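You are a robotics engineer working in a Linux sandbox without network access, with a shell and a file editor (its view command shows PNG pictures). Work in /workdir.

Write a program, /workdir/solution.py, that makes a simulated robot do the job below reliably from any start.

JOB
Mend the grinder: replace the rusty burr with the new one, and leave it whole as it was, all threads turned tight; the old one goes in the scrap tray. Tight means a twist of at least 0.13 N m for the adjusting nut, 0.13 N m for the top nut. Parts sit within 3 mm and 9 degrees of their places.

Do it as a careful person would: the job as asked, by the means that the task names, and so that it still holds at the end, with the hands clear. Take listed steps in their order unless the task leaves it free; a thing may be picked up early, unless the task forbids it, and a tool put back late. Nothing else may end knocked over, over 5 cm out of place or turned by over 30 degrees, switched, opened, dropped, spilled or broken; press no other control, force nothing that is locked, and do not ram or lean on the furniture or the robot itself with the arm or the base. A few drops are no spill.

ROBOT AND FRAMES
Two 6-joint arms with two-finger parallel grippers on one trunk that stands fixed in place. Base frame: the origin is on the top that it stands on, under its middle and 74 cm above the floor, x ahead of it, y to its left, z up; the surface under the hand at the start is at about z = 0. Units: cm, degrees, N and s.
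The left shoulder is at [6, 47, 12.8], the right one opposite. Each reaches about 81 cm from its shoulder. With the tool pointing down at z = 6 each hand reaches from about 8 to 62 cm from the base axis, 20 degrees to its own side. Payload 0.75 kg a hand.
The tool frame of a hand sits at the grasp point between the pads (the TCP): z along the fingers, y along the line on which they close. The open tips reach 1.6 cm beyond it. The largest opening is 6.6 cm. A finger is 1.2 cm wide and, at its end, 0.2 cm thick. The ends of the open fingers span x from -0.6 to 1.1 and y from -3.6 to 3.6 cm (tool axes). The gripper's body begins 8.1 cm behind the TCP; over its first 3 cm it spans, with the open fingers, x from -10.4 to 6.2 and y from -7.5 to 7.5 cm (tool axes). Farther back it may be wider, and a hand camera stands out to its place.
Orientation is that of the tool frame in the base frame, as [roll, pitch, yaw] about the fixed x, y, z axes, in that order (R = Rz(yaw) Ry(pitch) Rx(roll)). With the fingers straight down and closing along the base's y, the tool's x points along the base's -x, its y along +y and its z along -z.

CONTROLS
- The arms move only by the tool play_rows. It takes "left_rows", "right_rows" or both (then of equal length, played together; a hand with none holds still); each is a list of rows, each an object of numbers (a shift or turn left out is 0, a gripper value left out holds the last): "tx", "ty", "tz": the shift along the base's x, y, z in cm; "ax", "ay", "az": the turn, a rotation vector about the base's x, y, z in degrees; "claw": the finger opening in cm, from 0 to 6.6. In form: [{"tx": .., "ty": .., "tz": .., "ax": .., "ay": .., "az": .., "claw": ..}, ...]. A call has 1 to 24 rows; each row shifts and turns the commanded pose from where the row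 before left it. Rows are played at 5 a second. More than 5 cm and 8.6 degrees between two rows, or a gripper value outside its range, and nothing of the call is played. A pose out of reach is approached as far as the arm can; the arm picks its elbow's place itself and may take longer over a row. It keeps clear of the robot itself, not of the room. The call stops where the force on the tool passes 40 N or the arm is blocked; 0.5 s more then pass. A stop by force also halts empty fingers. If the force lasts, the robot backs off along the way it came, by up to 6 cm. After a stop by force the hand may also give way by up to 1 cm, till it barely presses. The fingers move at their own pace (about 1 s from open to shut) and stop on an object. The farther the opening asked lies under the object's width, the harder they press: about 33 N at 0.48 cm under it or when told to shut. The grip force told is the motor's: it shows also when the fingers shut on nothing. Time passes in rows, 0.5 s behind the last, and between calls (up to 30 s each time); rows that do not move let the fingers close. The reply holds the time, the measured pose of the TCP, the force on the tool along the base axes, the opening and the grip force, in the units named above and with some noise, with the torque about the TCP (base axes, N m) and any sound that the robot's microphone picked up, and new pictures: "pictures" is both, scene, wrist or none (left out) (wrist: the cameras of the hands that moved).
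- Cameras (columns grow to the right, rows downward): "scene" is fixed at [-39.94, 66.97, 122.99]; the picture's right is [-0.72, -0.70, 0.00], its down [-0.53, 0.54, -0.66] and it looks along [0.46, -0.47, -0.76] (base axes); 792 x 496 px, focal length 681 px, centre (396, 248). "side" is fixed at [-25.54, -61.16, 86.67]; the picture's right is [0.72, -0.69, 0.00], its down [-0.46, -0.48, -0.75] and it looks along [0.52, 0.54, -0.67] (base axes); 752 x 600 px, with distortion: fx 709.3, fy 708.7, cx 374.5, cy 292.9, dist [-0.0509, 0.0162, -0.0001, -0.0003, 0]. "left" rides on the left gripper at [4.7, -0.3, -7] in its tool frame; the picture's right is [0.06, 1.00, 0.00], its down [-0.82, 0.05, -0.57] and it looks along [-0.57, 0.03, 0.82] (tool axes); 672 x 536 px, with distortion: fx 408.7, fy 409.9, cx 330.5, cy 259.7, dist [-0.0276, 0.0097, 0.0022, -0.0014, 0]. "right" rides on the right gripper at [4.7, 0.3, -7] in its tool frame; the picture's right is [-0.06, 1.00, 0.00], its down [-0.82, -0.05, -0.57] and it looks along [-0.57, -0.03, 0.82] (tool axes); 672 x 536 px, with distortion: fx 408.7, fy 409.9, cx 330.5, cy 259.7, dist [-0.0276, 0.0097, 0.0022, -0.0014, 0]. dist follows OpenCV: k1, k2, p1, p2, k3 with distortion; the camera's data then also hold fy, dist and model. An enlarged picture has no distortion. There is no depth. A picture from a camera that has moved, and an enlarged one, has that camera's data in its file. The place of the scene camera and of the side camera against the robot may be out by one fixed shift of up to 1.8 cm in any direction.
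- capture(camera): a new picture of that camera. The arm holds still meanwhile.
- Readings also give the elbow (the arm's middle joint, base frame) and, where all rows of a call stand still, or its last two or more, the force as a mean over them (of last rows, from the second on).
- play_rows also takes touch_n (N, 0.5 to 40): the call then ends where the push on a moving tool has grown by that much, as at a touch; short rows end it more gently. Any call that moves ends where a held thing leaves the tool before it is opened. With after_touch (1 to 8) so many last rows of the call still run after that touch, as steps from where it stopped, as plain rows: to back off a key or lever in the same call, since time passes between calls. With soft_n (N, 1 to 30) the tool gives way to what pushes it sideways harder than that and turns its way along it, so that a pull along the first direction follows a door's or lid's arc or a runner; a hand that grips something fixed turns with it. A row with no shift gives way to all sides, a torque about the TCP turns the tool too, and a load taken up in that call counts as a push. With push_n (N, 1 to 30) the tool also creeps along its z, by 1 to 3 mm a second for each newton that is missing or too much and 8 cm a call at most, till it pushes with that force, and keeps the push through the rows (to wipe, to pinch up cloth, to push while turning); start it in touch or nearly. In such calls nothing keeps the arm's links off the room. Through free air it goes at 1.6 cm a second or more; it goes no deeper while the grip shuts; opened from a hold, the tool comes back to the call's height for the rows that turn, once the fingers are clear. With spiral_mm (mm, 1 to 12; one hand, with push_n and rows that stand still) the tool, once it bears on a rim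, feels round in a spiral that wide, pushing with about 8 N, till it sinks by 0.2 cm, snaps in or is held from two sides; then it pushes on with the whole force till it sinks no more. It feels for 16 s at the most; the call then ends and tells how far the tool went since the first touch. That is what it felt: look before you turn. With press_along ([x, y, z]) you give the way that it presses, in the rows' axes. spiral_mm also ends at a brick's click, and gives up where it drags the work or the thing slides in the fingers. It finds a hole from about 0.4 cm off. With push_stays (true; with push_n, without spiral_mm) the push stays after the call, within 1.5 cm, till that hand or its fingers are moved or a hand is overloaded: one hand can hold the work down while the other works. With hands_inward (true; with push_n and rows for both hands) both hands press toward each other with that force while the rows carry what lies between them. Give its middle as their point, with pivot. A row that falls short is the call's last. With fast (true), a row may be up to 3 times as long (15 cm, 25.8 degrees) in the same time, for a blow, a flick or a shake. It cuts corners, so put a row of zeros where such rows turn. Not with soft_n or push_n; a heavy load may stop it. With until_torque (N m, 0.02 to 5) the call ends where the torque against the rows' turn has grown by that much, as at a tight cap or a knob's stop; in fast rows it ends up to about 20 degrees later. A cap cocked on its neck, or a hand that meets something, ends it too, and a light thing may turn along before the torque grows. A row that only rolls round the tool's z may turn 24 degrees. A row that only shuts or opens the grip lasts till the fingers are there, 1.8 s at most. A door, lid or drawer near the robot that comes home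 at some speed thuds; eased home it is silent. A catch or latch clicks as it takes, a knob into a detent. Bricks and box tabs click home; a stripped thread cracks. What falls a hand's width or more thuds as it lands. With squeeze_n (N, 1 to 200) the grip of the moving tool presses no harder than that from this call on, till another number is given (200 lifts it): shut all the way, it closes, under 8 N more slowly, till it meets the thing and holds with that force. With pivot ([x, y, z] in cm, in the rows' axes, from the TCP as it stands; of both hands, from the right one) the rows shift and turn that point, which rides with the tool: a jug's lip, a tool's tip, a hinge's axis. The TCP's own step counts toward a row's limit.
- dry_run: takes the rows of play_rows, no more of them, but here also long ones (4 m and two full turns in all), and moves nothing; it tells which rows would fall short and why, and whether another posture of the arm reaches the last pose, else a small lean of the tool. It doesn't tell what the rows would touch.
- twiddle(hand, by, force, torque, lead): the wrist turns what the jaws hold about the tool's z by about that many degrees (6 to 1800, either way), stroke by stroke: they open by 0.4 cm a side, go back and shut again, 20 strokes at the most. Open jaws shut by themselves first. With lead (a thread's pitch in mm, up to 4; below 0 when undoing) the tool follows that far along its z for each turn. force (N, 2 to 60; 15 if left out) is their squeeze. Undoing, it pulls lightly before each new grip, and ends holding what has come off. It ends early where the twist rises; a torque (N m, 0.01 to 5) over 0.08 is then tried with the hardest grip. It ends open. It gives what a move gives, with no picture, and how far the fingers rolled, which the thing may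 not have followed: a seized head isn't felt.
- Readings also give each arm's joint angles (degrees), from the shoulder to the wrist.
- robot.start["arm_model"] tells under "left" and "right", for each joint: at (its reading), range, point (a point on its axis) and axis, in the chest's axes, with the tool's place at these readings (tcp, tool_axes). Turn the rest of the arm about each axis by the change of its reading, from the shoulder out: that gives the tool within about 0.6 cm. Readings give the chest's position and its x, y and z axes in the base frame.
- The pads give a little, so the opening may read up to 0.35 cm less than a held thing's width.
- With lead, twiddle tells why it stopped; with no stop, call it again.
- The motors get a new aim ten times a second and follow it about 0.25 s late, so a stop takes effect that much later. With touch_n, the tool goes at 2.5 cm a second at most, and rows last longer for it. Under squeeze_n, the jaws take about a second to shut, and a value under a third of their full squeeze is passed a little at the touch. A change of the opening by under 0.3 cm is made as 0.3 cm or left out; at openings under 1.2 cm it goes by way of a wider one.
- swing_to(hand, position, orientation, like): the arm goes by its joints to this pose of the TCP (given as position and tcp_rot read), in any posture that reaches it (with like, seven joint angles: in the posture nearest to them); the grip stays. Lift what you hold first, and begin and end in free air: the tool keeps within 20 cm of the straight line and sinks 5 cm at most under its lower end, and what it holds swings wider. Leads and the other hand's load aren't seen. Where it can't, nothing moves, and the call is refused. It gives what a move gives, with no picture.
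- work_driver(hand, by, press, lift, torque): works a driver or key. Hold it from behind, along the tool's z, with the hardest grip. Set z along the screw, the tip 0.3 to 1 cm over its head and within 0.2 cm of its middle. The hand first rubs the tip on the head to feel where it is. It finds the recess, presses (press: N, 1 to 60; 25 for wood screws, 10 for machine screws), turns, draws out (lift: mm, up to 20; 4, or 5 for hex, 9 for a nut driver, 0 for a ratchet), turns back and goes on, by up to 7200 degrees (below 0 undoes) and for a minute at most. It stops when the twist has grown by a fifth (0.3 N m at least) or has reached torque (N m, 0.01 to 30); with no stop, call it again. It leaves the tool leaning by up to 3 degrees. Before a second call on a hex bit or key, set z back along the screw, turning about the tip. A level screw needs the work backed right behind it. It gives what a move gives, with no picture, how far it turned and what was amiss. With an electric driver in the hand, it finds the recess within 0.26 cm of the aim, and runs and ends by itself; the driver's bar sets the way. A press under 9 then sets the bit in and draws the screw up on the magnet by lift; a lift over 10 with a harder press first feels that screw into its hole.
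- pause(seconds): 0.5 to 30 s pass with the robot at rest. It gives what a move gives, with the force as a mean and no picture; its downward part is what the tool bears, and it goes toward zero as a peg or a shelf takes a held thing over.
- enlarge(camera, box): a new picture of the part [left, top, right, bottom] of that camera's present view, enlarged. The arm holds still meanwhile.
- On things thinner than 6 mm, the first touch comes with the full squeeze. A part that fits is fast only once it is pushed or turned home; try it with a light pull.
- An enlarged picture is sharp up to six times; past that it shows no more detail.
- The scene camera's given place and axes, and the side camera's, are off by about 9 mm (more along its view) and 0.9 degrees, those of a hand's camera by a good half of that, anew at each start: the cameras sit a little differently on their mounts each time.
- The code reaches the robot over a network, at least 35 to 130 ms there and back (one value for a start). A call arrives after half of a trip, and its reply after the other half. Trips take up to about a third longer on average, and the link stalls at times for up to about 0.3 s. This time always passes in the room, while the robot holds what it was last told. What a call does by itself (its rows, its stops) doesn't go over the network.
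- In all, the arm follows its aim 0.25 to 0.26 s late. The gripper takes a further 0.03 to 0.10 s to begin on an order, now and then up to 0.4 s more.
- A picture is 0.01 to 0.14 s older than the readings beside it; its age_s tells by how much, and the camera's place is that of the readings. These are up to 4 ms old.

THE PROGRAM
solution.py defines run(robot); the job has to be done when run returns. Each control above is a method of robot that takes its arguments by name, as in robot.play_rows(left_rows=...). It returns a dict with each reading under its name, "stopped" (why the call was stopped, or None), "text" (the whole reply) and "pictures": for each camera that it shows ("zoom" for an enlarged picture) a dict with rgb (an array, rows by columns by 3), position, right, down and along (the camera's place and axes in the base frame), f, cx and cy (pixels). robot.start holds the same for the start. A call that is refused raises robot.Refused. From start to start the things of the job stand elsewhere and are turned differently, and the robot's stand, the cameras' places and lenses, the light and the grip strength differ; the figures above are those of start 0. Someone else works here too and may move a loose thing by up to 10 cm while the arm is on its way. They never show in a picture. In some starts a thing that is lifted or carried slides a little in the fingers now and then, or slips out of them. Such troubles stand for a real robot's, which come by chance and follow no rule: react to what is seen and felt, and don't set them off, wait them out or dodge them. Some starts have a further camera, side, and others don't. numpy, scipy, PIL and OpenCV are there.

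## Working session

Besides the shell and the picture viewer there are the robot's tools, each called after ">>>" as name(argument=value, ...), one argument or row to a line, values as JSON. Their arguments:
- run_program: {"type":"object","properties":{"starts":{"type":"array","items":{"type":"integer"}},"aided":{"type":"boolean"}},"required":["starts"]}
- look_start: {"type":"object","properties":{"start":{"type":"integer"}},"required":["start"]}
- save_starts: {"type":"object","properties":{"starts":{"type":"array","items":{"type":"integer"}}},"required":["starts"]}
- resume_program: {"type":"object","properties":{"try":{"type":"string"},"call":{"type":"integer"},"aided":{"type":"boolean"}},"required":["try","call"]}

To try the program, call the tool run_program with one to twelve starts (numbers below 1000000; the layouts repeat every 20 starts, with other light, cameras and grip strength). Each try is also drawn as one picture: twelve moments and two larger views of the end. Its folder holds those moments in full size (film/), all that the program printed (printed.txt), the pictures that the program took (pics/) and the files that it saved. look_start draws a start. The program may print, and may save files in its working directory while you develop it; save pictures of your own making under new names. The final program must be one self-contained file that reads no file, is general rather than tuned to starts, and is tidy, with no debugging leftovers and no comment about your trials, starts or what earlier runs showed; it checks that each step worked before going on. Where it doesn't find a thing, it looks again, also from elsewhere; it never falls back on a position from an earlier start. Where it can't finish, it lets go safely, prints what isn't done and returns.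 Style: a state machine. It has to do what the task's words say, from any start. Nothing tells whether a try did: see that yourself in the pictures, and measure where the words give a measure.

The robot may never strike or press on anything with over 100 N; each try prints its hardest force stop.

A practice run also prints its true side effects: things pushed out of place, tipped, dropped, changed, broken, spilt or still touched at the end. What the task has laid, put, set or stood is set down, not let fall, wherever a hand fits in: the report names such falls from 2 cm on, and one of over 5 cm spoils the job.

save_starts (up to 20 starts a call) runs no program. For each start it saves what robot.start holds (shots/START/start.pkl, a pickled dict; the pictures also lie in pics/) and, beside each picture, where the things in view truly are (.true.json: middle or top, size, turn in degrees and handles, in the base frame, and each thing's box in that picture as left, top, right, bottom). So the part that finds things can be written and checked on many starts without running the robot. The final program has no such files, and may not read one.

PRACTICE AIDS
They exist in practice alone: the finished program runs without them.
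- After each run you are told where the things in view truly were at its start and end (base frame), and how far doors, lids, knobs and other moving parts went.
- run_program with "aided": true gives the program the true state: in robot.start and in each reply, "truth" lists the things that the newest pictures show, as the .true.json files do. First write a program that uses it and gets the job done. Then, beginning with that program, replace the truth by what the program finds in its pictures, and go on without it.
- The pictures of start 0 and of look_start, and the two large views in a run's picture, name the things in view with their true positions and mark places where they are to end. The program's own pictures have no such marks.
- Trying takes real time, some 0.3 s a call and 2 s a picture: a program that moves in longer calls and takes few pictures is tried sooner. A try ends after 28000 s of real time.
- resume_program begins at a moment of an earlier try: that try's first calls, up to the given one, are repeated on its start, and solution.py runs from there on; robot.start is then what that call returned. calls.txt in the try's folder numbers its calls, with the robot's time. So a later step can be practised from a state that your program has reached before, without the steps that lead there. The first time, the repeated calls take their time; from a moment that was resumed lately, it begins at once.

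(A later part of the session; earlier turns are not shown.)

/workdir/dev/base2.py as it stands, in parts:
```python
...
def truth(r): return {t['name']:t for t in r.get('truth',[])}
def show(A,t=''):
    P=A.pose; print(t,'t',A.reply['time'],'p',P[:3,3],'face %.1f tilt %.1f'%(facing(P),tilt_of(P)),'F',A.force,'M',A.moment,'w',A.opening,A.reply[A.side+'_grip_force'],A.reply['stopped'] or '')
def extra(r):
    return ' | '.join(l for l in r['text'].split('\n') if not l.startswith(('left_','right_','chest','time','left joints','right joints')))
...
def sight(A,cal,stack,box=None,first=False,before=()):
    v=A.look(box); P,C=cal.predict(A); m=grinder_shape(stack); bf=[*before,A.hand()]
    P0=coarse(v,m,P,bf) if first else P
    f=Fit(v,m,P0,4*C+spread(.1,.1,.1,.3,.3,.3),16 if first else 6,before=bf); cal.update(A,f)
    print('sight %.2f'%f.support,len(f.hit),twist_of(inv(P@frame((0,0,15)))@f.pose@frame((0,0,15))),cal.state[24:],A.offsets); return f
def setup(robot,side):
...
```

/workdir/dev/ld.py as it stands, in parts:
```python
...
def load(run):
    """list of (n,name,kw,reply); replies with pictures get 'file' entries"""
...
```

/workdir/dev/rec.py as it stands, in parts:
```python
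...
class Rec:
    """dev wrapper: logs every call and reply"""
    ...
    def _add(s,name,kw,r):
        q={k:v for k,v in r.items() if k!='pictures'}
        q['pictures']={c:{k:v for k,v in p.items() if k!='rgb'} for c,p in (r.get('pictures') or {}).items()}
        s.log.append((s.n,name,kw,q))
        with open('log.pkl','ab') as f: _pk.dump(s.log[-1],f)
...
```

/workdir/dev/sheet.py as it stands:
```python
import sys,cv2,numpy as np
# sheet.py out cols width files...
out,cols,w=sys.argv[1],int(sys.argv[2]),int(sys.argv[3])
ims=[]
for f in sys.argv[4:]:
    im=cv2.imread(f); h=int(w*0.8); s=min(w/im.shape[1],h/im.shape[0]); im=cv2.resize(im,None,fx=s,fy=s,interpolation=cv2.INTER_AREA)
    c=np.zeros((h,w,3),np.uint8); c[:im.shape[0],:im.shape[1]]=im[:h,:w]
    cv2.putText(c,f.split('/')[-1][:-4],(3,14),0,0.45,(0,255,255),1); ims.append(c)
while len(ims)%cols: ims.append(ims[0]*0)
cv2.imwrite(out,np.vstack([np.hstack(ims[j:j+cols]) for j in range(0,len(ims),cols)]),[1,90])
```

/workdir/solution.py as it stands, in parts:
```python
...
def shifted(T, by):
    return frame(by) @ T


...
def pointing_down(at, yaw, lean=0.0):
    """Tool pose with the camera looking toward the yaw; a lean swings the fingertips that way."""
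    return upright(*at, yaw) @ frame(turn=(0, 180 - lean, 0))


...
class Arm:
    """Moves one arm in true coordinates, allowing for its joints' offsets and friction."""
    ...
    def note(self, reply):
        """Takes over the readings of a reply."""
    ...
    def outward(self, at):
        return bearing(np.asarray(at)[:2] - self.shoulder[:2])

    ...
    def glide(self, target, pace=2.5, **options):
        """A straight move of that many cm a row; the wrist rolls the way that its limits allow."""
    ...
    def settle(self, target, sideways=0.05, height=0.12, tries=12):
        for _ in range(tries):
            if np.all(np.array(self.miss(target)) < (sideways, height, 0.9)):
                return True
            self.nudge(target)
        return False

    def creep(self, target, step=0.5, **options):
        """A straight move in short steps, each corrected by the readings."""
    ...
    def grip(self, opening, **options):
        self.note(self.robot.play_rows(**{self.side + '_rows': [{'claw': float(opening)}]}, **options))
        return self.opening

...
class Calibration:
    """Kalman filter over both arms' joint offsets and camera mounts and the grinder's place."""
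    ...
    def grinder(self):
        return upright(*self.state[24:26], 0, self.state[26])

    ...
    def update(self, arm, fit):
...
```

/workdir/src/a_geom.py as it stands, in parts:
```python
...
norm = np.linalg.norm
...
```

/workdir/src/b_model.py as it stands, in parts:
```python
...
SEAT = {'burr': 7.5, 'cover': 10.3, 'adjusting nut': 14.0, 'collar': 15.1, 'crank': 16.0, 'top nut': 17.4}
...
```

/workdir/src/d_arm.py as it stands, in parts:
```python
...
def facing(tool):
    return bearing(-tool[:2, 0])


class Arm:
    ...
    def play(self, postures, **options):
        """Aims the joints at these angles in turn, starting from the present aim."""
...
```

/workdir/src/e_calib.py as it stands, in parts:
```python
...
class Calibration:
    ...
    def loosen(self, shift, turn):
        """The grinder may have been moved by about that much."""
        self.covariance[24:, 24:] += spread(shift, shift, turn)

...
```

```bash
cd /workdir && cat src/d_arm.py src/e_calib.py dev/rec.py dev/base2.py dev/e4.py dev/ld.py dev/gm.py
```

```text
# ---------------------------------------------------------------- an arm

JOINTS = [0, 1, 3, 4, 5, 6]
BAND = np.array([0.2, 0.6, 0.3, 0.3, 0.25, 0.25])       # how far a joint trails its aim before it moves
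LEAVE = np.array([0.03, 0.05, 0.05, 0.5, 0.4, 0.4])     # joint errors not worth chasing


def pointing_down(at, yaw, lean=0.0):
    """Tool pose with the camera looking toward the yaw; a lean swings the fingertips that way."""
    return upright(*at, yaw) @ frame(turn=(0, 180 - lean, 0))


def facing(tool):
    return bearing(-tool[:2, 0])


class Arm:
    """Moves one arm in true coordinates, allowing for its joints' offsets and friction."""

    def __init__(self, robot, side):
        self.robot, self.side = robot, side
        model, chest = robot.start['arm_model'][side], np.array(robot.start['chest position'], float)
        chest = np.round(chest, 1)
        axes = np.array(model['axis'], float)[JOINTS]
        self.axes = axes / norm(axes, axis=1)[:, None]
        self.points = np.array(model['point'], float)[JOINTS] + chest
        self.zero = np.array(model['at'], float)[JOINTS]
        self.limits = np.array(model['range'], float)[JOINTS]
        self.shoulder = self.points[1]
        u, _, v = np.linalg.svd(np.array(model['tool_axes'], float).T)
        self.tip = np.eye(4)
        self.tip[:3, :3], self.tip[:3, 3] = u @ v, model['tcp'] + chest
        self.offsets, self.slack = np.zeros(6), np.zeros(6)
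        self.note(robot.start)
        self.mount = inv(self.read) @ View(robot.start['pictures'][side]).read

    def forward(self, q, slopes=False):
        T, lines = np.eye(4), []
        for axis, point, angle in zip(self.axes, self.points, q - self.zero):
            lines.append((apply(T, point), T[:3, :3] @ axis))
            T = T @ frame(point, axis * angle) @ frame(-point)
        T = T @ self.tip
        if slopes:
            return T, np.array([np.r_[np.radians(np.cross(a, T[:3, 3] - p)), a] for p, a in lines]).T
        return T

    def solve(self, T, q, free=slice(0, 6), rounds=30):
        q = np.array(q, float)
        for _ in range(rounds):
            now, slopes = self.forward(q, True)
            miss = np.r_[T[:3, 3] - now[:3, 3], turn_of(T @ inv(now))][free]
            if norm(miss) < 1e-3:
                break
            slopes = slopes[free, free]
            step = slopes.T @ np.linalg.solve(slopes @ slopes.T + 1e-5 * np.eye(len(miss)), miss)
            q[free] += step * min(1, 20 / np.abs(step).max())
        return q

    def note(self, reply):
        """Takes over the readings of a reply."""
        side = self.side
        self.read = frame(reply[side + '_position'])
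        self.read[:3, :3] = Rotation.from_euler('xyz', reply[side + '_tcp_rot'], degrees=True).as_matrix()
        self.q = self.solve(self.read, np.array(reply[side + '_joint angles'])[JOINTS], rounds=2)
        self.force = np.array(reply[side + '_wrist_force'])
        self.moment = np.array(reply[side + '_moment'])
        self.opening = reply[side + '_opening']
        self.reply = reply
        return reply

    @property
    def pose(self):
        return self.forward(self.q + self.offsets)

    @property
    def camera(self):
        return self.pose @ self.mount

    def outward(self, at):
        return bearing(np.asarray(at)[:2] - self.shoulder[:2])

    def roll(self, tool):
        return wrap(facing(tool) - self.outward(tool[:3, 3]))

    def play(self, postures, **options):
        """Aims the joints at these angles in turn, starting from the present aim."""
        aim = self.q + self.slack
        start, before, rows = self.q, self.forward(aim), []
        for aim in postures:
            after = self.forward(aim)
            step = np.r_[after[:3, 3] - before[:3, 3], turn_of(after @ inv(before))]
            parts = int(max(norm(step[:3]) / 4.5, norm(step[3:]) / 8.4)) + 1
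            rows += [dict(zip(('tx', 'ty', 'tz', 'ax', 'ay', 'az'), (step / parts).tolist()))] * parts
            before = after
        stopped = None
        while rows and not stopped:
            stopped = self.note(self.robot.play_rows(**{self.side + '_rows': rows[:24]}, **options))['stopped']
            rows = rows[24:]
        moved = self.q - start
        self.slack = np.clip(aim - self.q, -BAND, BAND)
        self.slack = np.where(np.abs(moved) > 2 * BAND, 0.5 * (self.slack + BAND * np.sign(moved)), self.slack)
        if stopped:
            self.slack = np.zeros(6)
        return stopped

    def glide(self, target, pace=2.5, **options):
        """A straight move of that many cm a row; the wrist rolls the way that its limits allow."""
        start = self.pose
        shift, roll = target[:3, 3] - start[:3, 3], self.roll(target) - self.roll(start)
        leans = [turn_of(inv(pointing_down(T[:3, 3], facing(T))) @ T) for T in (start, target)]
        count = int(max(norm(shift) / pace, abs(roll) / 7, norm(leans[1] - leans[0]) / 5)) + 1
        q, postures = self.q + self.offsets, []
        slack = self.slack
        for t in np.linspace(0, 1, count + 1)[1:]:
            at = start[:3, 3] + t * shift
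            tool = pointing_down(at, self.outward(at) + self.roll(start) + t * roll)
            following = self.solve(tool @ frame(turn=leans[0] + t * (leans[1] - leans[0])), q)
            slack = np.clip(slack + 5 * (following - q), -BAND, BAND)
            q = following
            postures.append(q - self.offsets + slack)
        return self.play(postures, **options)

    def nudge(self, target, rows=1, **options):
        """A short move in which each joint is first taken across its friction band."""
        now = self.q + self.offsets
        goal = self.solve(target, now)
        goal[3:] = np.where(np.abs(goal - now) < LEAVE, now, goal)[3:]
        step = self.solve(target, goal, slice(0, 3)) - now
        moving = np.abs(step) > np.minimum(LEAVE, 0.05)
        slack = np.where(moving, BAND * np.sign(step), 0.5 * self.slack)
        return self.play([self.q + slack + moving * step * t for t in np.linspace(0, 1, rows + 1)[1:]], **options)

    def miss(self, target):
        """How far the tool is from the target: sideways, in height, and turned."""
        pose = self.pose
        shift = pose[:3, 3] - target[:3, 3]
        return norm(shift[:2]), abs(shift[2]), norm(turn_of(inv(pose) @ target))

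    def settle(self, target, sideways=0.05, height=0.12, tries=12):
        for _ in range(tries):
            if np.all(np.array(self.miss(target)) < (sideways, height, 0.9)):
                return True
            self.nudge(target)
        return False

    def creep(self, target, step=0.5, **options):
        """A straight move in short steps, each corrected by the readings."""
        rise = target[2, 3] - self.pose[2, 3]
        count = int(abs(rise) / step) + 1
        for left in range(count - 1, -1, -1):
            stopped = self.nudge(shifted(target, (0, 0, -rise * left / count)), rows=2, **options)
            if stopped:
                return stopped
        return None

    def grip(self, opening, **options):
        self.note(self.robot.play_rows(**{self.side + '_rows': [{'claw': float(opening)}]}, **options))
        return self.opening

    def look(self, box=None):
        if box is None:
            return View(self.robot.capture(camera=self.side)['pictures'][self.side])
        return View(self.robot.enlarge(camera=self.side, box=[int(b) for b in box])['pictures']['zoom'])

    def hand(self):
        """The fingers as a body in the hand's camera."""
        return fingers(self.opening), inv(self.mount)


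# ---------------------------------------------------------------- calibration

class Calibration:
    """Kalman filter over both arms' joint offsets and camera mounts and the grinder's place."""

    def __init__(self, arms):
        self.arms = arms
        self.mounts = [arm.mount for arm in arms]
        self.state = np.zeros(27)
        self.covariance = spread(*[1.2, 1.5, 2, 2.5, 2.5, 3, 0.05, 0.05, 0.06, 0.15, 0.15, 0.15] * 2, 2, 2, 10)
        self.postures = [arm.q for arm in arms]

    @property
    def grinder(self):
        return upright(*self.state[24:26], 0, self.state[26])

    def place_grinder(self, pose, sigma):
        self.state[24:] = *pose[:2, 3], yaw_of(pose)
        self.covariance[24:], self.covariance[:, 24:] = 0, 0
        self.loosen(sigma, 4 * sigma)

    def loosen(self, shift, turn):
        """The grinder may have been moved by about that much."""
        self.covariance[24:, 24:] += spread(shift, shift, turn)

    def set_mount(self, arm, mount):
        self.mounts[self.arms.index(arm)] = arm.mount = mount

    def camera(self, arm, state):
        k = self.arms.index(arm)
        own = state[12 * k:12 * k + 12]
        return arm.forward(arm.q + own[:6]) @ self.mounts[k] @ frame(own[6:9], own[9:])

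    def expected(self, arm, state):
        return inv(self.camera(arm, state)) @ upright(*state[24:26], 0, state[26])

    def predict(self, arm):
        """The grinder's pose in the arm's camera, and its covariance."""
        k = self.arms.index(arm)
        travel = np.minimum(np.abs(arm.q - self.postures[k]) / 30, 1)
        self.covariance[12 * k:12 * k + 6, 12 * k:12 * k + 6] += np.diag(0.03 ** 2 + 0.08 ** 2 * travel)
        self.postures[k] = arm.q
        pose = self.expected(arm, self.state)
        slopes = jacobian(lambda x: twist_of(inv(pose) @ self.expected(arm, x)), self.state)
        return pose, slopes @ self.covariance @ slopes.T

    def update(self, arm, fit):
        weight = inv(np.eye(6) + fit.information @ spread(0.01, 0.01, 0.02, 0.05, 0.05, 0.1)) @ fit.information
        prior, state = inv(self.covariance), self.state.copy()

        def misfit(x):
            return twist_of(inv(fit.pose) @ self.expected(arm, x))

        for _ in range(2):
            slopes = jacobian(misfit, state)
            normal = prior + slopes.T @ weight @ slopes
            state -= np.linalg.solve(normal, prior @ (state - self.state) + slopes.T @ weight @ misfit(state))
        self.state, self.covariance = state, inv(normal)
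        for k, each in enumerate(self.arms):
            own = state[12 * k:12 * k + 12]
            each.offsets, each.mount = own[:6], self.mounts[k] @ frame(own[6:9], own[9:])


import pickle as _pk, time as _time
class Rec:
    """dev wrapper: logs every call and reply"""
    def __init__(s, robot):
        s._r=robot; s.Refused=robot.Refused; s.start=robot.start; s.log=[]; s.n=0
        s._add('start',{},robot.start)
    def _add(s,name,kw,r):
        q={k:v for k,v in r.items() if k!='pictures'}
        q['pictures']={c:{k:v for k,v in p.items() if k!='rgb'} for c,p in (r.get('pictures') or {}).items()}
        s.log.append((s.n,name,kw,q))
        with open('log.pkl','ab') as f: _pk.dump(s.log[-1],f)
    def __getattr__(s,name):
        f=getattr(s._r,name)
        def g(**kw):
            s.n+=1
            r=f(**kw); s._add(name,kw,r); return r
        return g
np.set_printoptions(precision=2,suppress=True,linewidth=170)
def truth(r): return {t['name']:t for t in r.get('truth',[])}
def show(A,t=''):
    P=A.pose; print(t,'t',A.reply['time'],'p',P[:3,3],'face %.1f tilt %.1f'%(facing(P),tilt_of(P)),'F',A.force,'M',A.moment,'w',A.opening,A.reply[A.side+'_grip_force'],A.reply['stopped'] or '')
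def extra(r):
    return ' | '.join(l for l in r['text'].split('\n') if not l.startswith(('left_','right_','chest','time','left joints','right joints')))
def coarse(v,m,P,before=(),R=70):
    o=Outline(v,[(m,P),*before],traced=[]); c=log_colour(cv2.GaussianBlur(v.rgb,(0,0),2))
    red=np.clip((c[...,1]/1.6-c[...,2]/1.1-.15)/.3,0,1); brass=np.clip((c[...,2]-.7)/.3,0,1)
    sc=0
    for paint,im in(('red',red),('brass',brass)):
        t=np.isin(o.layers,[k+1 for k,(b,s) in enumerate(o.solids) if s.paint==paint]).astype(np.float32)
        sc=sc+cv2.matchTemplate(cv2.copyMakeBorder(im.astype(np.float32)-.4,R,R,R,R,cv2.BORDER_CONSTANT,value=0),t,cv2.TM_CCORR)
    j,i=np.unravel_index(sc.argmax(),sc.shape); q=apply(P,[0,0,14]); u=v.project(q)
    a=np.r_[(u-v.centre)/v.f,1]; b=np.r_[(u+[i-R,j-R]-v.centre)/v.f,1]; a/=norm(a); b/=norm(b)
    return frame(turn=np.degrees(np.cross(a,b)))@P
def calib_mount(A,cal):
    v=A.look(); m=fingers(A.opening)
    f=Fit(v,m,inv(A.mount),spread(.4,.4,.4,.3,.3,.3),40); print('mount',f.support,twist_of(inv(f.pose)@inv(A.mount)),f.spread); cal.set_mount(A,inv(f.pose))
def sight(A,cal,stack,box=None,first=False,before=()):
    v=A.look(box); P,C=cal.predict(A); m=grinder_shape(stack); bf=[*before,A.hand()]
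    P0=coarse(v,m,P,bf) if first else P
    f=Fit(v,m,P0,4*C+spread(.1,.1,.1,.3,.3,.3),16 if first else 6,before=bf); cal.update(A,f)
    print('sight %.2f'%f.support,len(f.hit),twist_of(inv(P@frame((0,0,15)))@f.pose@frame((0,0,15))),cal.state[24:],A.offsets); return f
def setup(robot,side):
    arms=[Arm(robot,'left'),Arm(robot,'right')]; A=arms[side=='right']; cal=Calibration(arms)
    c=truth(robot.start)['top nut']; cal.place_grinder(upright(*c['centre'][:2],0,c['yaw']),.1); c=np.array(c['centre'][:2])
    stack=list(SEAT)[1:]; o=A.outward(c)
    for k,(roll,back,z) in enumerate(((0,7,28),(-70,5,25),(70,5,25))):
        A.glide(pointing_down([*(c-back*heading(o+roll)),z],o+roll))
        if not k: calib_mount(A,cal)
        sight(A,cal,stack,first=not k)
    return A,cal,stack
def save_state(**kw): _pk.dump(kw,open('state.pkl','wb'))
def run(robot):
    robot=Rec(robot)
    A,cal,stack=setup(robot,'left'); c=cal.grinder[:2,3]; o=A.outward(c)
    A.grip(3.8)
    A.glide(pointing_down([*c,22],o)); sight(A,cal,stack); c=cal.grinder[:2,3]
    rng=np.random.default_rng(1)
    for i in range(8):
        T=pointing_down([*(c+rng.normal(size=2)*.3),22+rng.normal()*.3],o); n=robot.n; ok=A.settle(T); print('settle',ok,robot.n-n,np.array(A.miss(T)))
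    T=pointing_down([*c,22],o); A.settle(T); sight(A,cal,stack); c=cal.grinder[:2,3]
    T=pointing_down([*c,19.25],o); A.creep(T); print(np.array(A.miss(T))); A.settle(T); show(A,'down'); sight(A,cal,stack)
    A.grip(0); show(A,'shut'); A.look()
    r=A.note(robot.twiddle(hand='left',by=-1800,force=30,lead=-2)); show(A,'tw'); print(extra(r),[k for k in r if k[:4] not in('left','righ')]); A.look()
    print(truth(robot.capture(camera='scene')))
import pickle,glob,json,os,cv2,numpy as np
from scipy.spatial.transform import Rotation as Rot
np.set_printoptions(precision=3,suppress=True,linewidth=170)
def load(run):
    """list of (n,name,kw,reply); replies with pictures get 'file' entries"""
    L=[]
    with open(f'{run}/log.pkl','rb') as f:
        while True:
            try: L.append(pickle.load(f))
            except EOFError: break
    files=sorted(glob.glob(f'{run}/pics/*.png'),key=lambda f:int(os.path.basename(f).split('_')[0]))
    by={}
    for f in files: by.setdefault(os.path.basename(f)[:-4].split('_')[1],[]).append(f)
    for c,fs in by.items():
        rs=[r['pictures'][c] for n,name,kw,r in L if c in r['pictures']]
        for p,f in zip(rs[::-1],fs[::-1]): p['file']=f
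    last={}
    for n,name,kw,r in L:
        if 'left_position' in r: last=r
        r['state']=last
    return L
def pic(p):
    q=dict(p); q['rgb']=cv2.imread(p['file'])[:,:,::-1].copy(); return q
def toolT(r,side):
    T=np.eye(4); T[:3,:3]=Rot.from_euler('xyz',r[side+'_tcp_rot'],degrees=True).as_matrix(); T[:3,3]=r[side+'_position']; return T
def camT(p):
    T=np.eye(4); U,_,V=np.linalg.svd(np.c_[p['right'],p['down'],p['along']]); T[:3,:3]=U@V; T[:3,3]=p['position']; return T
import sys; sys.path.insert(0,'/workdir/dev')
from ld import *
for f in ('a_geom','b_model','c_vision'): exec(open(f'/workdir/src/{f}.py').read())
def draw(view,bodies,k=1.0,fit=None,gamma=.7):
    im=cv2.resize((255*(view.rgb.clip(0,255)/255)**gamma).astype(np.uint8),None,fx=k,fy=k,interpolation=cv2.INTER_CUBIC)
    if bodies:
        o=Outline(view,bodies)
        for p in o.pixels: cv2.circle(im,tuple(np.round(((p+.5)*k-.5)*8).astype(int).tolist()),6,(0,255,255),-1,cv2.LINE_AA,3)
    for f in ([] if fit is None else fit if isinstance(fit,list) else [fit]):
      if f.outline is not None:
        for p,h in zip(f.outline.pixels,f.hit): cv2.circle(im,tuple(np.round(((p+.5)*k-.5)*8).astype(int).tolist()),7,(0,255,0) if h else (255,0,255),-1,cv2.LINE_AA,3)
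    return im
def sheet(ims,cols,w,out='/workdir/v/a.jpg',asp=.8):
    o=[]
    for im in ims:
        h=int(w*asp); s=min(w/im.shape[1],h/im.shape[0]); im=cv2.resize(im,None,fx=s,fy=s,interpolation=cv2.INTER_AREA)
        c=np.zeros((h,w,3),np.uint8); c[:im.shape[0],:im.shape[1]]=im[:h,:w]; o.append(c)
    while len(o)%cols: o.append(o[0]*0)
    cv2.imwrite(out,np.vstack([np.hstack(o[j:j+cols]) for j in range(0,len(o),cols)])[:,:,::-1],[1,90])
G0=dict(bw=6.8,bz0=.25,bz1=.7,xw=5.75,tw=6.5,tz0=6.4,tz1=6.8,hr=5.0,hz=9.7,cr=5.0,cz1=10.6,c2r=3.9,c2z=11.8,ar=2.06,nr=1.23,nz=18.7,kx=8.4,ky=0,kr=1.2,kz0=18.6,kz1=19.4,hub=1.25)
def gmodel(g):
    g=type('G',(),g)
    return [Solid('foot','wood',block((g.bw,g.bz0),(g.bw,g.bz1),corner=.25)),
            Solid('box','wood',block((g.xw,.9),(g.xw,6.2)),0),
            Solid('plate','wood',block((g.tw,g.tz0),(g.tw,g.tz1),corner=.25)),
            Solid('hopper','iron',lathe((2.8,7.2),(g.hr,g.hz),(g.hr,10.3))),
            Solid('cover','red',lathe((g.cr,10.3),(g.cr,g.cz1),(g.c2r,g.c2z),(1.3,12.7))),
            Solid('hub','red',lathe((g.hub,12.6),(g.hub,14)),0),
            Solid('adj','brass',lathe((g.ar,14),(g.ar,15.1))),
            Solid('collar','blue',lathe((1.4,15.1),(1.4,16))),
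            Solid('crankhub','iron',lathe((1.3,16),(1.3,17.4))),
            Solid('top','brass',lathe((g.nr,17.4),(g.nr,g.nz),(.9,19.15),(.4,19.38))),
            Solid('knob','wood',lathe((.6,16.8),(g.kr,g.kz0),(g.kr,g.kz1),(.7,19.85),at=(g.kx,g.ky)))]
if __name__=='__main__':
    ims=[]
    for run,ns in(('004_start5',(51,52)),('004_start3',(53,54))):
        L=load('/workdir/runs/'+run); T={t['name']:t for t in L[0][3]['truth']}; c=T['top nut']
        W=upright(*c['centre'][:2],0,c['yaw'])
        for n in ns:
            v=View(pic(L[n][3]['pictures']['zoom'])); m=gmodel(G0)
            P=inv(v.read)@W
            red=(v.rgb[...,0]>2.2*v.rgb[...,1])&(v.rgb[...,0]>90); nn,lab,st,cen=cv2.connectedComponentsWithStats(red.astype(np.uint8)); 
            if n in(51,53):
                u=cen[1+st[1:,4].argmax()]; q=apply(P,[0,0,11.2]); d=(u-v.project(q))*q[2]/v.f; P=frame((*d,0))@P
                f=Fit(v,m,P,[1,1,1,.5,.5,1],25); P0=f.pose
            else: f=Fit(v,m,P0,[.1,.1,.1,.1,.1,.1],6)
            print(f.support,twist_of(inv(P)@f.pose)); ims.append(draw(v,None,1,f))
    sheet(ims,2,792,asp=.7)
```

```bash
cd /workdir && tail -30 runs/007_start3/printed.txt | cut -c1-400; cat runs/007_start3/calls.txt | tail -8 | cut -c1-200; ls runs/007_start3 runs/007_start3/pics; python dev/sheet.py v/a.jpg 2 672 $(ls runs/007_start3/pics/*left.png | tail -4)
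```

```text
mount 0.7092511013215859 [-0.4   0.02  0.15  0.24 -0.21 -0.3 ] [0.01 0.01 0.02 0.13 0.13 0.19]
sight 0.91 316 [ 1.11  0.27  0.33  2.72 -0.46 -4.32] [  27.49   11.1  -105.03] [-1.51  0.49 -0.45  1.61  2.15  3.11]
sight 0.90 366 [-0.17  0.01 -0.11  0.33  0.03  0.05] [  27.44   11.14 -104.76] [-1.35  0.53 -0.62  1.66  2.44  3.54]
sight 0.90 302 [ 0.01 -0.03  0.12  0.08  0.11  0.04] [  27.44   11.13 -104.68] [-1.4   0.55 -0.54  1.71  2.34  3.58]
sight 0.83 329 [ 0.02  0.03 -0.06 -0.02 -0.08 -0.1 ] [  27.42   11.15 -104.65] [-1.38  0.46 -0.47  1.68  2.36  3.68]
settle True 3 [0.04 0.01 0.21]
settle True 5 [0.04 0.03 0.22]
settle True 2 [0.04 0.02 0.28]
settle True 2 [0.03 0.04 0.25]
settle True 3 [0.04 0.08 0.53]
settle True 4 [0.03 0.01 0.74]
settle True 5 [0.03 0.01 0.2 ]
settle True 6 [0.05 0.05 0.63]
sight 0.83 320 [-0.04  0.04 -0.04  0.09  0.09  0.07] [  27.42   11.15 -104.6 ] [-1.35  0.44 -0.49  1.74  2.37  3.71]
[0.05 0.02 0.51]
down t 47.2 p [27.45 11.12 19.19] face -59.2 tilt 0.3 F [ 1.  -1.5 -0.7] M [-0.09 -0.01  0.02] w 3.81 0.0 
sight 0.84 358 [ 0.05 -0.04  0.04  0.12  0.1  -0.02] [  27.41   11.15 -104.58] [-1.42  0.45 -0.45  1.78  2.36  3.69]
shut t 48.5 p [27.35 11.09 19.15] face -59.5 tilt 0.2 F [ 3.2 -4.4 -0.2] M [-0.05  0.07  0.02] w 2.35 29.7 
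tw t 130.9 p [27.37 11.15 19.5 ] face 31.7 tilt 0.3 F [-1.6  3.2 -1.6] M [-0.09 -0.11  0.02] w 5.68 0.0 
fingers rolled: -596.0 | strokes: 8 ['stopped', 'text', 'time', 'chest position', 'chest axes', 'fingers rolled', 'strokes', 'truth', 'pictures']
{'grinder': {'name': 'grinder', 'centre': [27.2, 11.2, 9.3], 'size': [13.6, 14.2, 18.6], 'yaw': -105.0, 'tilt': 0, 'foot_top_z': [0.0, 18.6]}, 'burr': {'name': 'burr', 'centre': [12.9, -10.0, 1.8], 'size': [3.5, 3.5, 3.6], 'yaw': -121.0, 'tilt': 0, 'foot_top_z': [0.0, 3.6]}, 'hopper cover': {'name': 'hopper cover', 'centre': [27.5, 11.1, 12.2], 'size': [10.0, 10.0, 3.7], 'yaw': -105.0, 'tilt': 0, 
49 46.4 s play_rows
50 47.2 s play_rows
51 47.3 s capture
52 48.5 s play_rows
53 48.6 s capture
54 130.9 s twiddle
55 131.0 s capture
56 131.1 s capture
runs/007_start3:
calls.txt
film
film.png
log.pkl
pics
printed.txt
solution.py

runs/007_start3/pics:
000_left.json
000_left.png
000_right.json
000_right.png
000_scene.json
000_scene.png
000_side.json
000_side.png
002_left.json
002_left.png
003_left.json
003_left.png
006_left.json
006_left.png
009_left.json
009_left.png
012_left.json
012_left.png
049_left.json
049_left.png
059_left.json
059_left.png
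061_left.json
061_left.png
064_left.json
064_left.png
065_scene.json
065_scene.png
```

View /workdir/v/a.jpg

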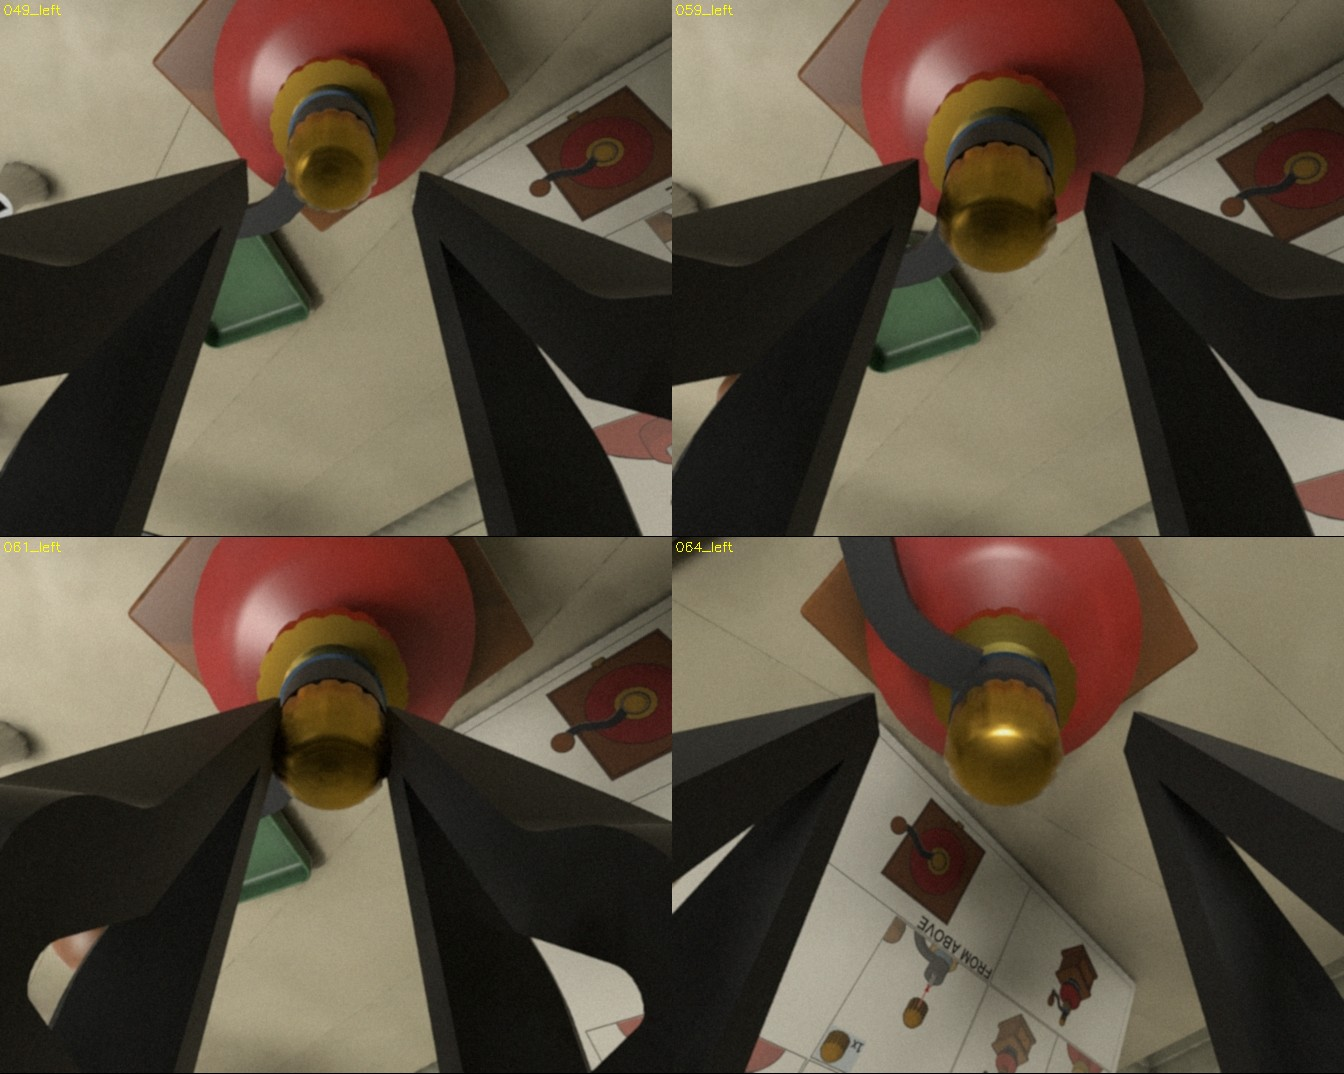

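```bash
cd /workdir && cat > dev/base3.py <<'EOF'
import base64 as _b64, copy as _copy
def snap(robot,cal,**kw):
    """dev: keeps the program's state for a later resume at this call"""
    arms=[{k:v for k,v in a.__dict__.items() if k not in('robot','reply')} for a in cal.arms]
    c={k:v for k,v in cal.__dict__.items() if k!='arms'}
    _pk.dump(dict(arms=arms,cal=c,kw=kw,n=robot.n),open('snap%d.pkl'%robot.n,'wb')); print('snap',robot.n)
def unsnap(robot):
    s=_pk.loads(_b64.b64decode(SNAP)); arms=[]
    for d in s['arms']:
        a=Arm.__new__(Arm); a.__dict__.update(d); a.robot=robot; a.reply=robot.start; arms.append(a)
    cal=Calibration.__new__(Calibration); cal.__dict__.update(s['cal']); cal.arms=arms; robot.n=s['n']
    return arms,cal,s['kw']
def tr(robot,*names,cam='scene'):
    t=truth(robot.capture(camera=cam))
    for n in names:
        if n in t: print('   T',n,t[n]['centre'],t[n]['size'],'yaw',t[n]['yaw'],'tilt',t[n]['tilt'],t[n]['foot_top_z'])
        else: print('   T',n,'not seen')
    return t
EOF
cat > dev/mk.sh <<'EOF'
#!/bin/bash
# mk.sh eN [snapfile]
cd /workdir
( cat src/[a-e]_*.py dev/rec.py dev/base2.py dev/base3.py; if [ -n "$2" ]; then echo "SNAP='$(base64 -w0 $2)'"; fi; cat dev/$1.py ) > solution.py
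python -m py_compile solution.py
EOF
chmod +x dev/mk.sh
cat > dev/e5.py <<'EOF'
def run(robot):
    robot=Rec(robot)
    A,cal,stack=setup(robot,'left'); c=cal.grinder[:2,3]; o=A.outward(c)
    A.grip(3.8)
    T=pointing_down([*c,22],o); A.glide(T); A.settle(T); sight(A,cal,stack); c=cal.grinder[:2,3]
    T=pointing_down([*c,19.25],o); A.creep(T); A.settle(T); show(A,'down'); snap(robot,cal)
    tr(robot,'top nut','grinder',cam='left')
    for i in range(5):
        t0=_time.time()
        r=A.note(robot.twiddle(hand='left',by=-1800,force=30,lead=-1)); A.slack*=0; show(A,'tw'); print(extra(r),_time.time()-t0)
        tr(robot,'top nut','grinder',cam='left')
        if A.opening<2.6: break
    snap(robot,cal)
    A.glide(shifted(A.pose,(0,0,3)),pace=.5); show(A,'up'); tr(robot,'top nut','grinder',cam='left'); snap(robot,cal)
EOF
dev/mk.sh e5
```

```text
(no output)
```

>>> run_program(
  starts=[3],
  aided=true,
)

```text
start 3: the program ran to its end; ended at 160 s after 37 calls; force stops 0; side effects: none; picture: runs/008_start3/film.png
truly, at the start (base frame, cm): grinder middle [27.2, 11.2, 9.3], turned -105.0 degrees; burr middle [12.9, -10.0, 1.8], turned -121.0 degrees; hopper cover middle [27.5, 11.1, 12.2], turned -105.0 degrees; locking collar middle [27.5, 11.1, 15.5], turned -105.0 degrees; grinder crank middle [26.4, 7.0, 17.9], turned -105.0 degrees; adjusting nut middle [27.5, 11.1, 14.6], turned -105.0 degrees; top nut middle [27.5, 11.1, 18.4], turned -105.0 degrees; boxmill scrap top [30.6, -9.0, 0.4], turned -120.0 degrees; leaflet middle [53.7, 23.5, 13.3], turned -108.0 degrees; scrap tray middle [30.6, -9.0, 1.1], turned -120.0 degrees
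truly, at the end (base frame, cm): grinder middle [26.8, 11.0, 9.3], turned -94.0 degrees; burr middle [12.9, -10.0, 1.8], turned -121.0 degrees; hopper cover middle [27.0, 10.9, 12.2], turned -94.0 degrees; locking collar middle [27.0, 10.9, 15.6], turned -97.0 degrees; grinder crank middle [26.5, 6.7, 17.9], turned -98.0 degrees; adjusting nut middle [27.0, 10.9, 14.6], turned -93.0 degrees; top nut middle [27.0, 10.9, 18.4], turned 112.0 degrees; boxmill scrap top [30.6, -9.0, 0.4], turned -120.0 degrees; leaflet middle [53.7, 23.5, 13.3], turned -108.0 degrees; scrap tray middle [30.6, -9.0, 1.1], turned -120.0 degrees
mount 0.7048458149779736 [-0.4   0.03  0.15  0.26 -0.21 -0.26] [0.01 0.01 0.02 0.13 0.13 0.18]
sight 0.90 317 [ 1.11  0.28  0.33  2.78 -0.48 -4.38] [  27.49   11.1  -105.03] [-1.52  0.53 -0.51  1.65  2.22  3.17]
sight 0.90 368 [-0.18 -0.   -0.1   0.26  0.08  0.16] [  27.44   11.14 -104.72] [-1.37  0.55 -0.66  1.73  2.46  3.55]
sight 0.89 302 [ 0.05 -0.07  0.1  -0.04  0.03 -0.05] [  27.44   11.13 -104.69] [-1.43  0.56 -0.57  1.72  2.37  3.56]
sight 0.85 327 [-0.02  0.07 -0.03  0.11  0.05  0.01] [  27.41   11.14 -104.48] [-1.38  0.47 -0.47  1.77  2.38  3.81]
down t 32.5 p [27.32 11.1  19.23] face -59.3 tilt 0.5 F [ 1.9 -2.5  1. ] M [0.11 0.11 0.04] w 3.81 0.2 
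snap 30
   T top nut [27.5, 11.1, 18.4] [2.5, 2.5, 2.0] yaw -105.0 tilt 0 [17.4, 19.4]
   T grinder [27.2, 11.2, 9.3] [13.6, 14.2, 18.6] yaw -105.0 tilt 0 [0.0, 18.6]
tw t 138.6 p [28.3  11.13 19.33] face 5.1 tilt 1.5 F [-1.5  2.7 -1. ] M [-0.01 -0.04  0.01] w 6.56 0.0 it turns too hard, or the strokes slip, at about 0.31 N m
fingers rolled: -327.0 | strokes: 8 | stopped: it turns too hard, or the strokes slip, at about 0.31 N m 196.60126852989197
   T top nut [27.0, 10.9, 18.5] [2.5, 2.5, 2.0] yaw 156.0 tilt 0 [17.5, 19.5]
   T grinder [26.8, 11.0, 9.3] [13.6, 14.2, 18.6] yaw -94.0 tilt 0 [0.0, 18.6]
tw t 157.9 p [29.04 11.79 19.11] face 23.8 tilt 2.6 F [ 1.6 -2.1  1.5] M [0.19 0.02 0.01] w 0.0 23.3 the grip shut on nothing
fingers rolled: -17.0 | strokes: 1 | stopped: the grip shut on nothing 26.243254899978638
   T top nut [27.0, 10.9, 18.4] [2.5, 2.5, 2.0] yaw 112.0 tilt 0 [17.4, 19.4]
   T grinder [26.8, 11.0, 9.3] [13.6, 14.2, 18.6] yaw -94.0 tilt 0 [0.0, 18.6]
snap 35
up t 159.9 p [29.06 11.89 22.  ] face 23.5 tilt 2.7 F [-1.1  2.5 -2.6] M [-0.11 -0.01 -0.01] w 0.0 23.2 
   T top nut [27.0, 10.9, 18.4] [2.5, 2.5, 2.0] yaw 112.0 tilt 0 [17.4, 19.4]
   T grinder [26.8, 11.0, 9.3] [13.6, 14.2, 18.6] yaw -94.0 tilt 0 [0.0, 18.6]
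snap 37
```

```bash
cd /workdir && python dev/sheet.py v/a.jpg 2 672 $(ls runs/008_start3/pics/*left.png | tail -4)
```

```text
(no output)
```

View /workdir/v/a.jpg

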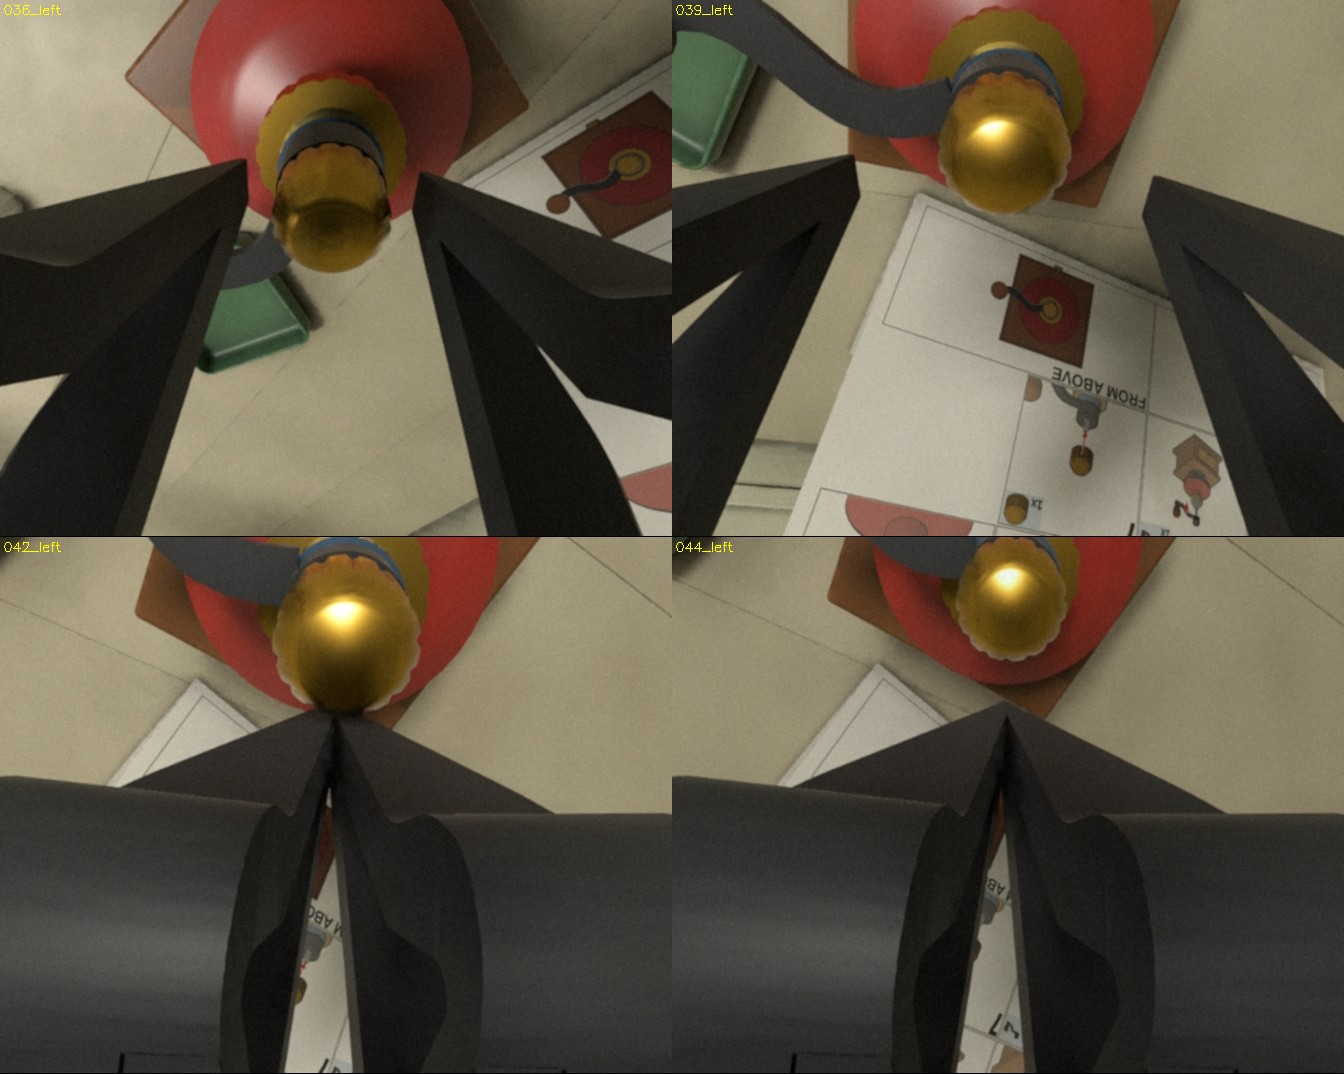

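```bash
cd /workdir
python - <<'EOF'
import json,glob,numpy as np
for s in range(20):
    T={}
    for f in glob.glob(f'shots/{s}/pics/*.true.json')+glob.glob(f'shots/{s}/*.true.json'):
        d=json.load(open(f)); d=d if isinstance(d,list) else d.get('things',d)
        for t in d: T[t['name']]=t
    c=np.array(T['top nut']['centre'][:2]) if 'top nut' in T else np.array(T['grinder']['centre'][:2])
    L=T.get('leaflet'); 
    def dist(p):
        y=np.radians(L['yaw']); R=np.array([[np.cos(y),np.sin(y)],[-np.sin(y),np.cos(y)]]); u=R@(np.array(p[:2])-L['centre'][:2]); return u, np.linalg.norm(np.maximum(abs(u)-np.array(L['size'][:2])/2,0))
    u,d=dist(c)
    b=T.get('burr',{}).get('centre'); t=T.get('scrap tray',{}).get('centre')
    print(s,c,T['grinder']['yaw'],'leaf',u.round(1),round(d,1),'mast',np.linalg.norm(c).round(1),'burr',b,'tray',t, 'dL %.0f dR %.0f'%(np.linalg.norm(c-[6,47]),np.linalg.norm(c-[6,-47])), 'burr dL %.0f tray dL %.0f'%(np.linalg.norm(np.array(b[:2])-[6,47]),np.linalg.norm(np.array(t[:2])-[6,47])) if b and t else '')
EOF
```

```text
0 [16.2  7.6] -92.0 leaf [ 24.2 -20.9] 11.7 mast 17.9 burr [11.8, -3.3, 1.8] tray None dL 41 dR 56 
1 [29.7 10.7] -43.0 leaf [ 20.9 -22.3] 12.7 mast 31.6 burr [33.4, -6.4, 1.8] tray [35.0, -20.0, 1.1] dL 43 dR 62 burr dL 60 tray dL 73
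2 [30.9 10.2] -103.0 leaf [ 12.5 -26.3] 16.7 mast 32.5 burr [20.3, -1.6, 1.8] tray [33.5, -12.2, 1.1] dL 44 dR 62 burr dL 51 tray dL 65
3 [27.5 11.1] -105.0 leaf [ 19.9 -21.1] 11.4 mast 29.7 burr [12.9, -10.0, 1.8] tray [30.6, -9.0, 1.1] dL 42 dR 62 burr dL 57 tray dL 61
4 [21.3 10.9] -152.0 leaf [ 27.4 -23.4] 15.2 mast 23.9 burr [9.1, -4.2, 1.8] tray None dL 39 dR 60 
5 [21.9 11.5] -104.0 leaf [ 17.9 -27.9] 18.2 mast 24.7 burr [17.2, -12.3, 1.8] tray [27.9, -11.3, 1.1] dL 39 dR 61 burr dL 60 tray dL 62
6 [26.3  5.4] -78.0 leaf [ 13.8 -29.4] 19.8 mast 26.8 burr [19.4, -29.6, 1.8] tray [31.4, -12.1, 1.1] dL 46 dR 56 burr dL 78 tray dL 64
7 [16.7  0.9] -131.0 leaf [ 30.5 -27.2] 20.0 mast 16.7 burr [17.0, -19.6, 1.8] tray [30.0, -20.0, 1.1] dL 47 dR 49 burr dL 68 tray dL 71
8 [34.5 -3.6] -94.0 leaf [ 40.2 -28.7] 27.1 mast 34.7 burr [24.2, -15.9, 1.8] tray [35.0, -20.0, 1.1] dL 58 dR 52 burr dL 65 tray dL 73
9 [19.1 16.4] -135.0 leaf [ 12.7 -25.5] 15.9 mast 25.2 burr [30.0, -8.0, 1.8] tray [25.0, -20.0, 1.1] dL 33 dR 65 burr dL 60 tray dL 70
10 [31.   4.9] -107.0 leaf [ 22.5 -27.6] 18.0 mast 31.4 burr [21.2, -11.2, 1.8] tray [22.3, -23.0, 1.1] dL 49 dR 58 burr dL 60 tray dL 72
11 [24.9  8. ] -119.0 leaf [ 21.8 -38.1] 28.4 mast 26.2 burr [9.6, -7.2, 1.8] tray [30.0, -20.0, 1.1] dL 43 dR 58 burr dL 54 tray dL 71
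12 [17.1 12.6] -73.0 leaf [ 16.3 -30.9] 21.3 mast 21.2 burr [15.3, -5.7, 1.8] tray None dL 36 dR 61 
13 [ 14.  -11.7] -82.0 leaf [ 24.4 -43.7] 34.3 mast 18.2 burr [39.1, -13.9, 1.8] tray [29.1, -27.0, 1.1] dL 59 dR 36 burr dL 69 tray dL 78
14 [21.9 15.2] -53.0 leaf [ 15.5 -28. ] 18.4 mast 26.7 burr [8.3, -1.8, 1.8] tray None dL 36 dR 64 
15 [29.8 11.7] -141.0 leaf [  6.2 -32.5] 22.9 mast 32.0 burr [22.2, -15.7, 1.8] tray [36.0, -12.2, 1.1] dL 43 dR 63 burr dL 65 tray dL 66
16 [17.6  4.7] -145.0 leaf [ 21.1 -42.1] 32.4 mast 18.2 burr [14.6, -17.8, 1.8] tray [30.0, -20.0, 1.1] dL 44 dR 53 burr dL 65 tray dL 71
17 [20.  13.2] -50.0 leaf [  6.5 -37.9] 28.3 mast 24.0 burr [10.5, -11.7, 1.8] tray [30.0, -20.0, 1.1] dL 37 dR 62 burr dL 59 tray dL 71Traceback (most recent call last):
  File "<stdin>", line 11, in <module>
  File "<stdin>", line 10, in dist
TypeError: 'NoneType' object is not subscriptable
```

View /workdir/start0/pics/000_side.png

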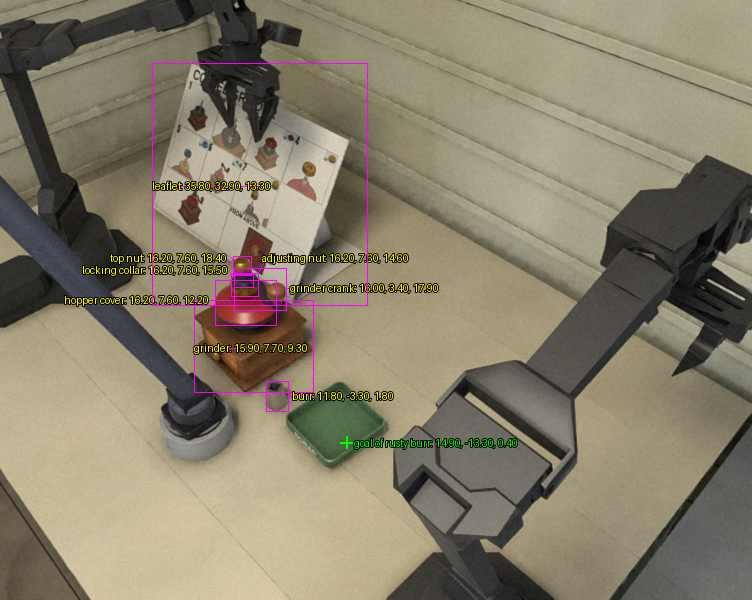

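```bash
cd /workdir && python - <<'EOF'
import re
s=open('src/d_arm.py').read()
s=s.replace('''    def play(self, postures, **options):''','''    def play(self, postures, turn=8.4, **options):''')
s=s.replace("norm(step[3:]) / 8.4)) + 1","norm(step[3:]) / turn)) + 1")
s=s.replace('''    def grip(self,''','''    def spin(self, by, pace=20.0, **options):
        """Rolls the wrist alone."""
        count = int(abs(by) / pace) + 1
        aim = self.q + self.slack
        return self.play([aim + np.eye(6)[5] * by * t for t in np.linspace(0, 1, count + 1)[1:]], turn=23, **options)

    def grip(self,''')
open('src/d_arm.py','w').write(s)
s=open('dev/rec.py').read()
s=s.replace("r=f(**kw); s._add(name,kw,r); return r","t0=_time.time(); r=f(**kw); r['real']=_time.time()-t0; s._add(name,kw,r); return r")
open('dev/rec.py','w').write(s)
EOF
cat > dev/e6.py <<'EOF'
def run(robot):
    robot=Rec(robot); arms,cal,kw=unsnap(robot); A=arms[0]; stack=list(SEAT)[1:]
    print([k for k in robot.start])
    A.grip(4.2)
    for s in range(4):
        c=cal.grinder[:2,3]; o=A.outward(c)
        A.spin(-150-A.q[5]); show(A,'back')
        T=pointing_down([*c,19.3+.1*s],facing(A.pose)); A.settle(T); sight(A,cal,stack); c=cal.grinder[:2,3]
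        T=pointing_down([*c,19.3+.1*s],facing(A.pose)); A.settle(T); show(A,'set'); print('  q',A.q)
        A.grip(0); show(A,'shut')
        for k in range(3):
            A.spin(100); show(A,'  spun'); print('  q',A.q,A.reply['real'])
            tr(robot,'top nut','grinder',cam='left')
        snap(robot,cal)
        A.grip(4.2); show(A,'open'); tr(robot,'top nut','grinder',cam='left'); cal.loosen(.1,1)
EOF
dev/mk.sh e6 runs/008_start3/snap30.pkl
```

```text
(no output)
```

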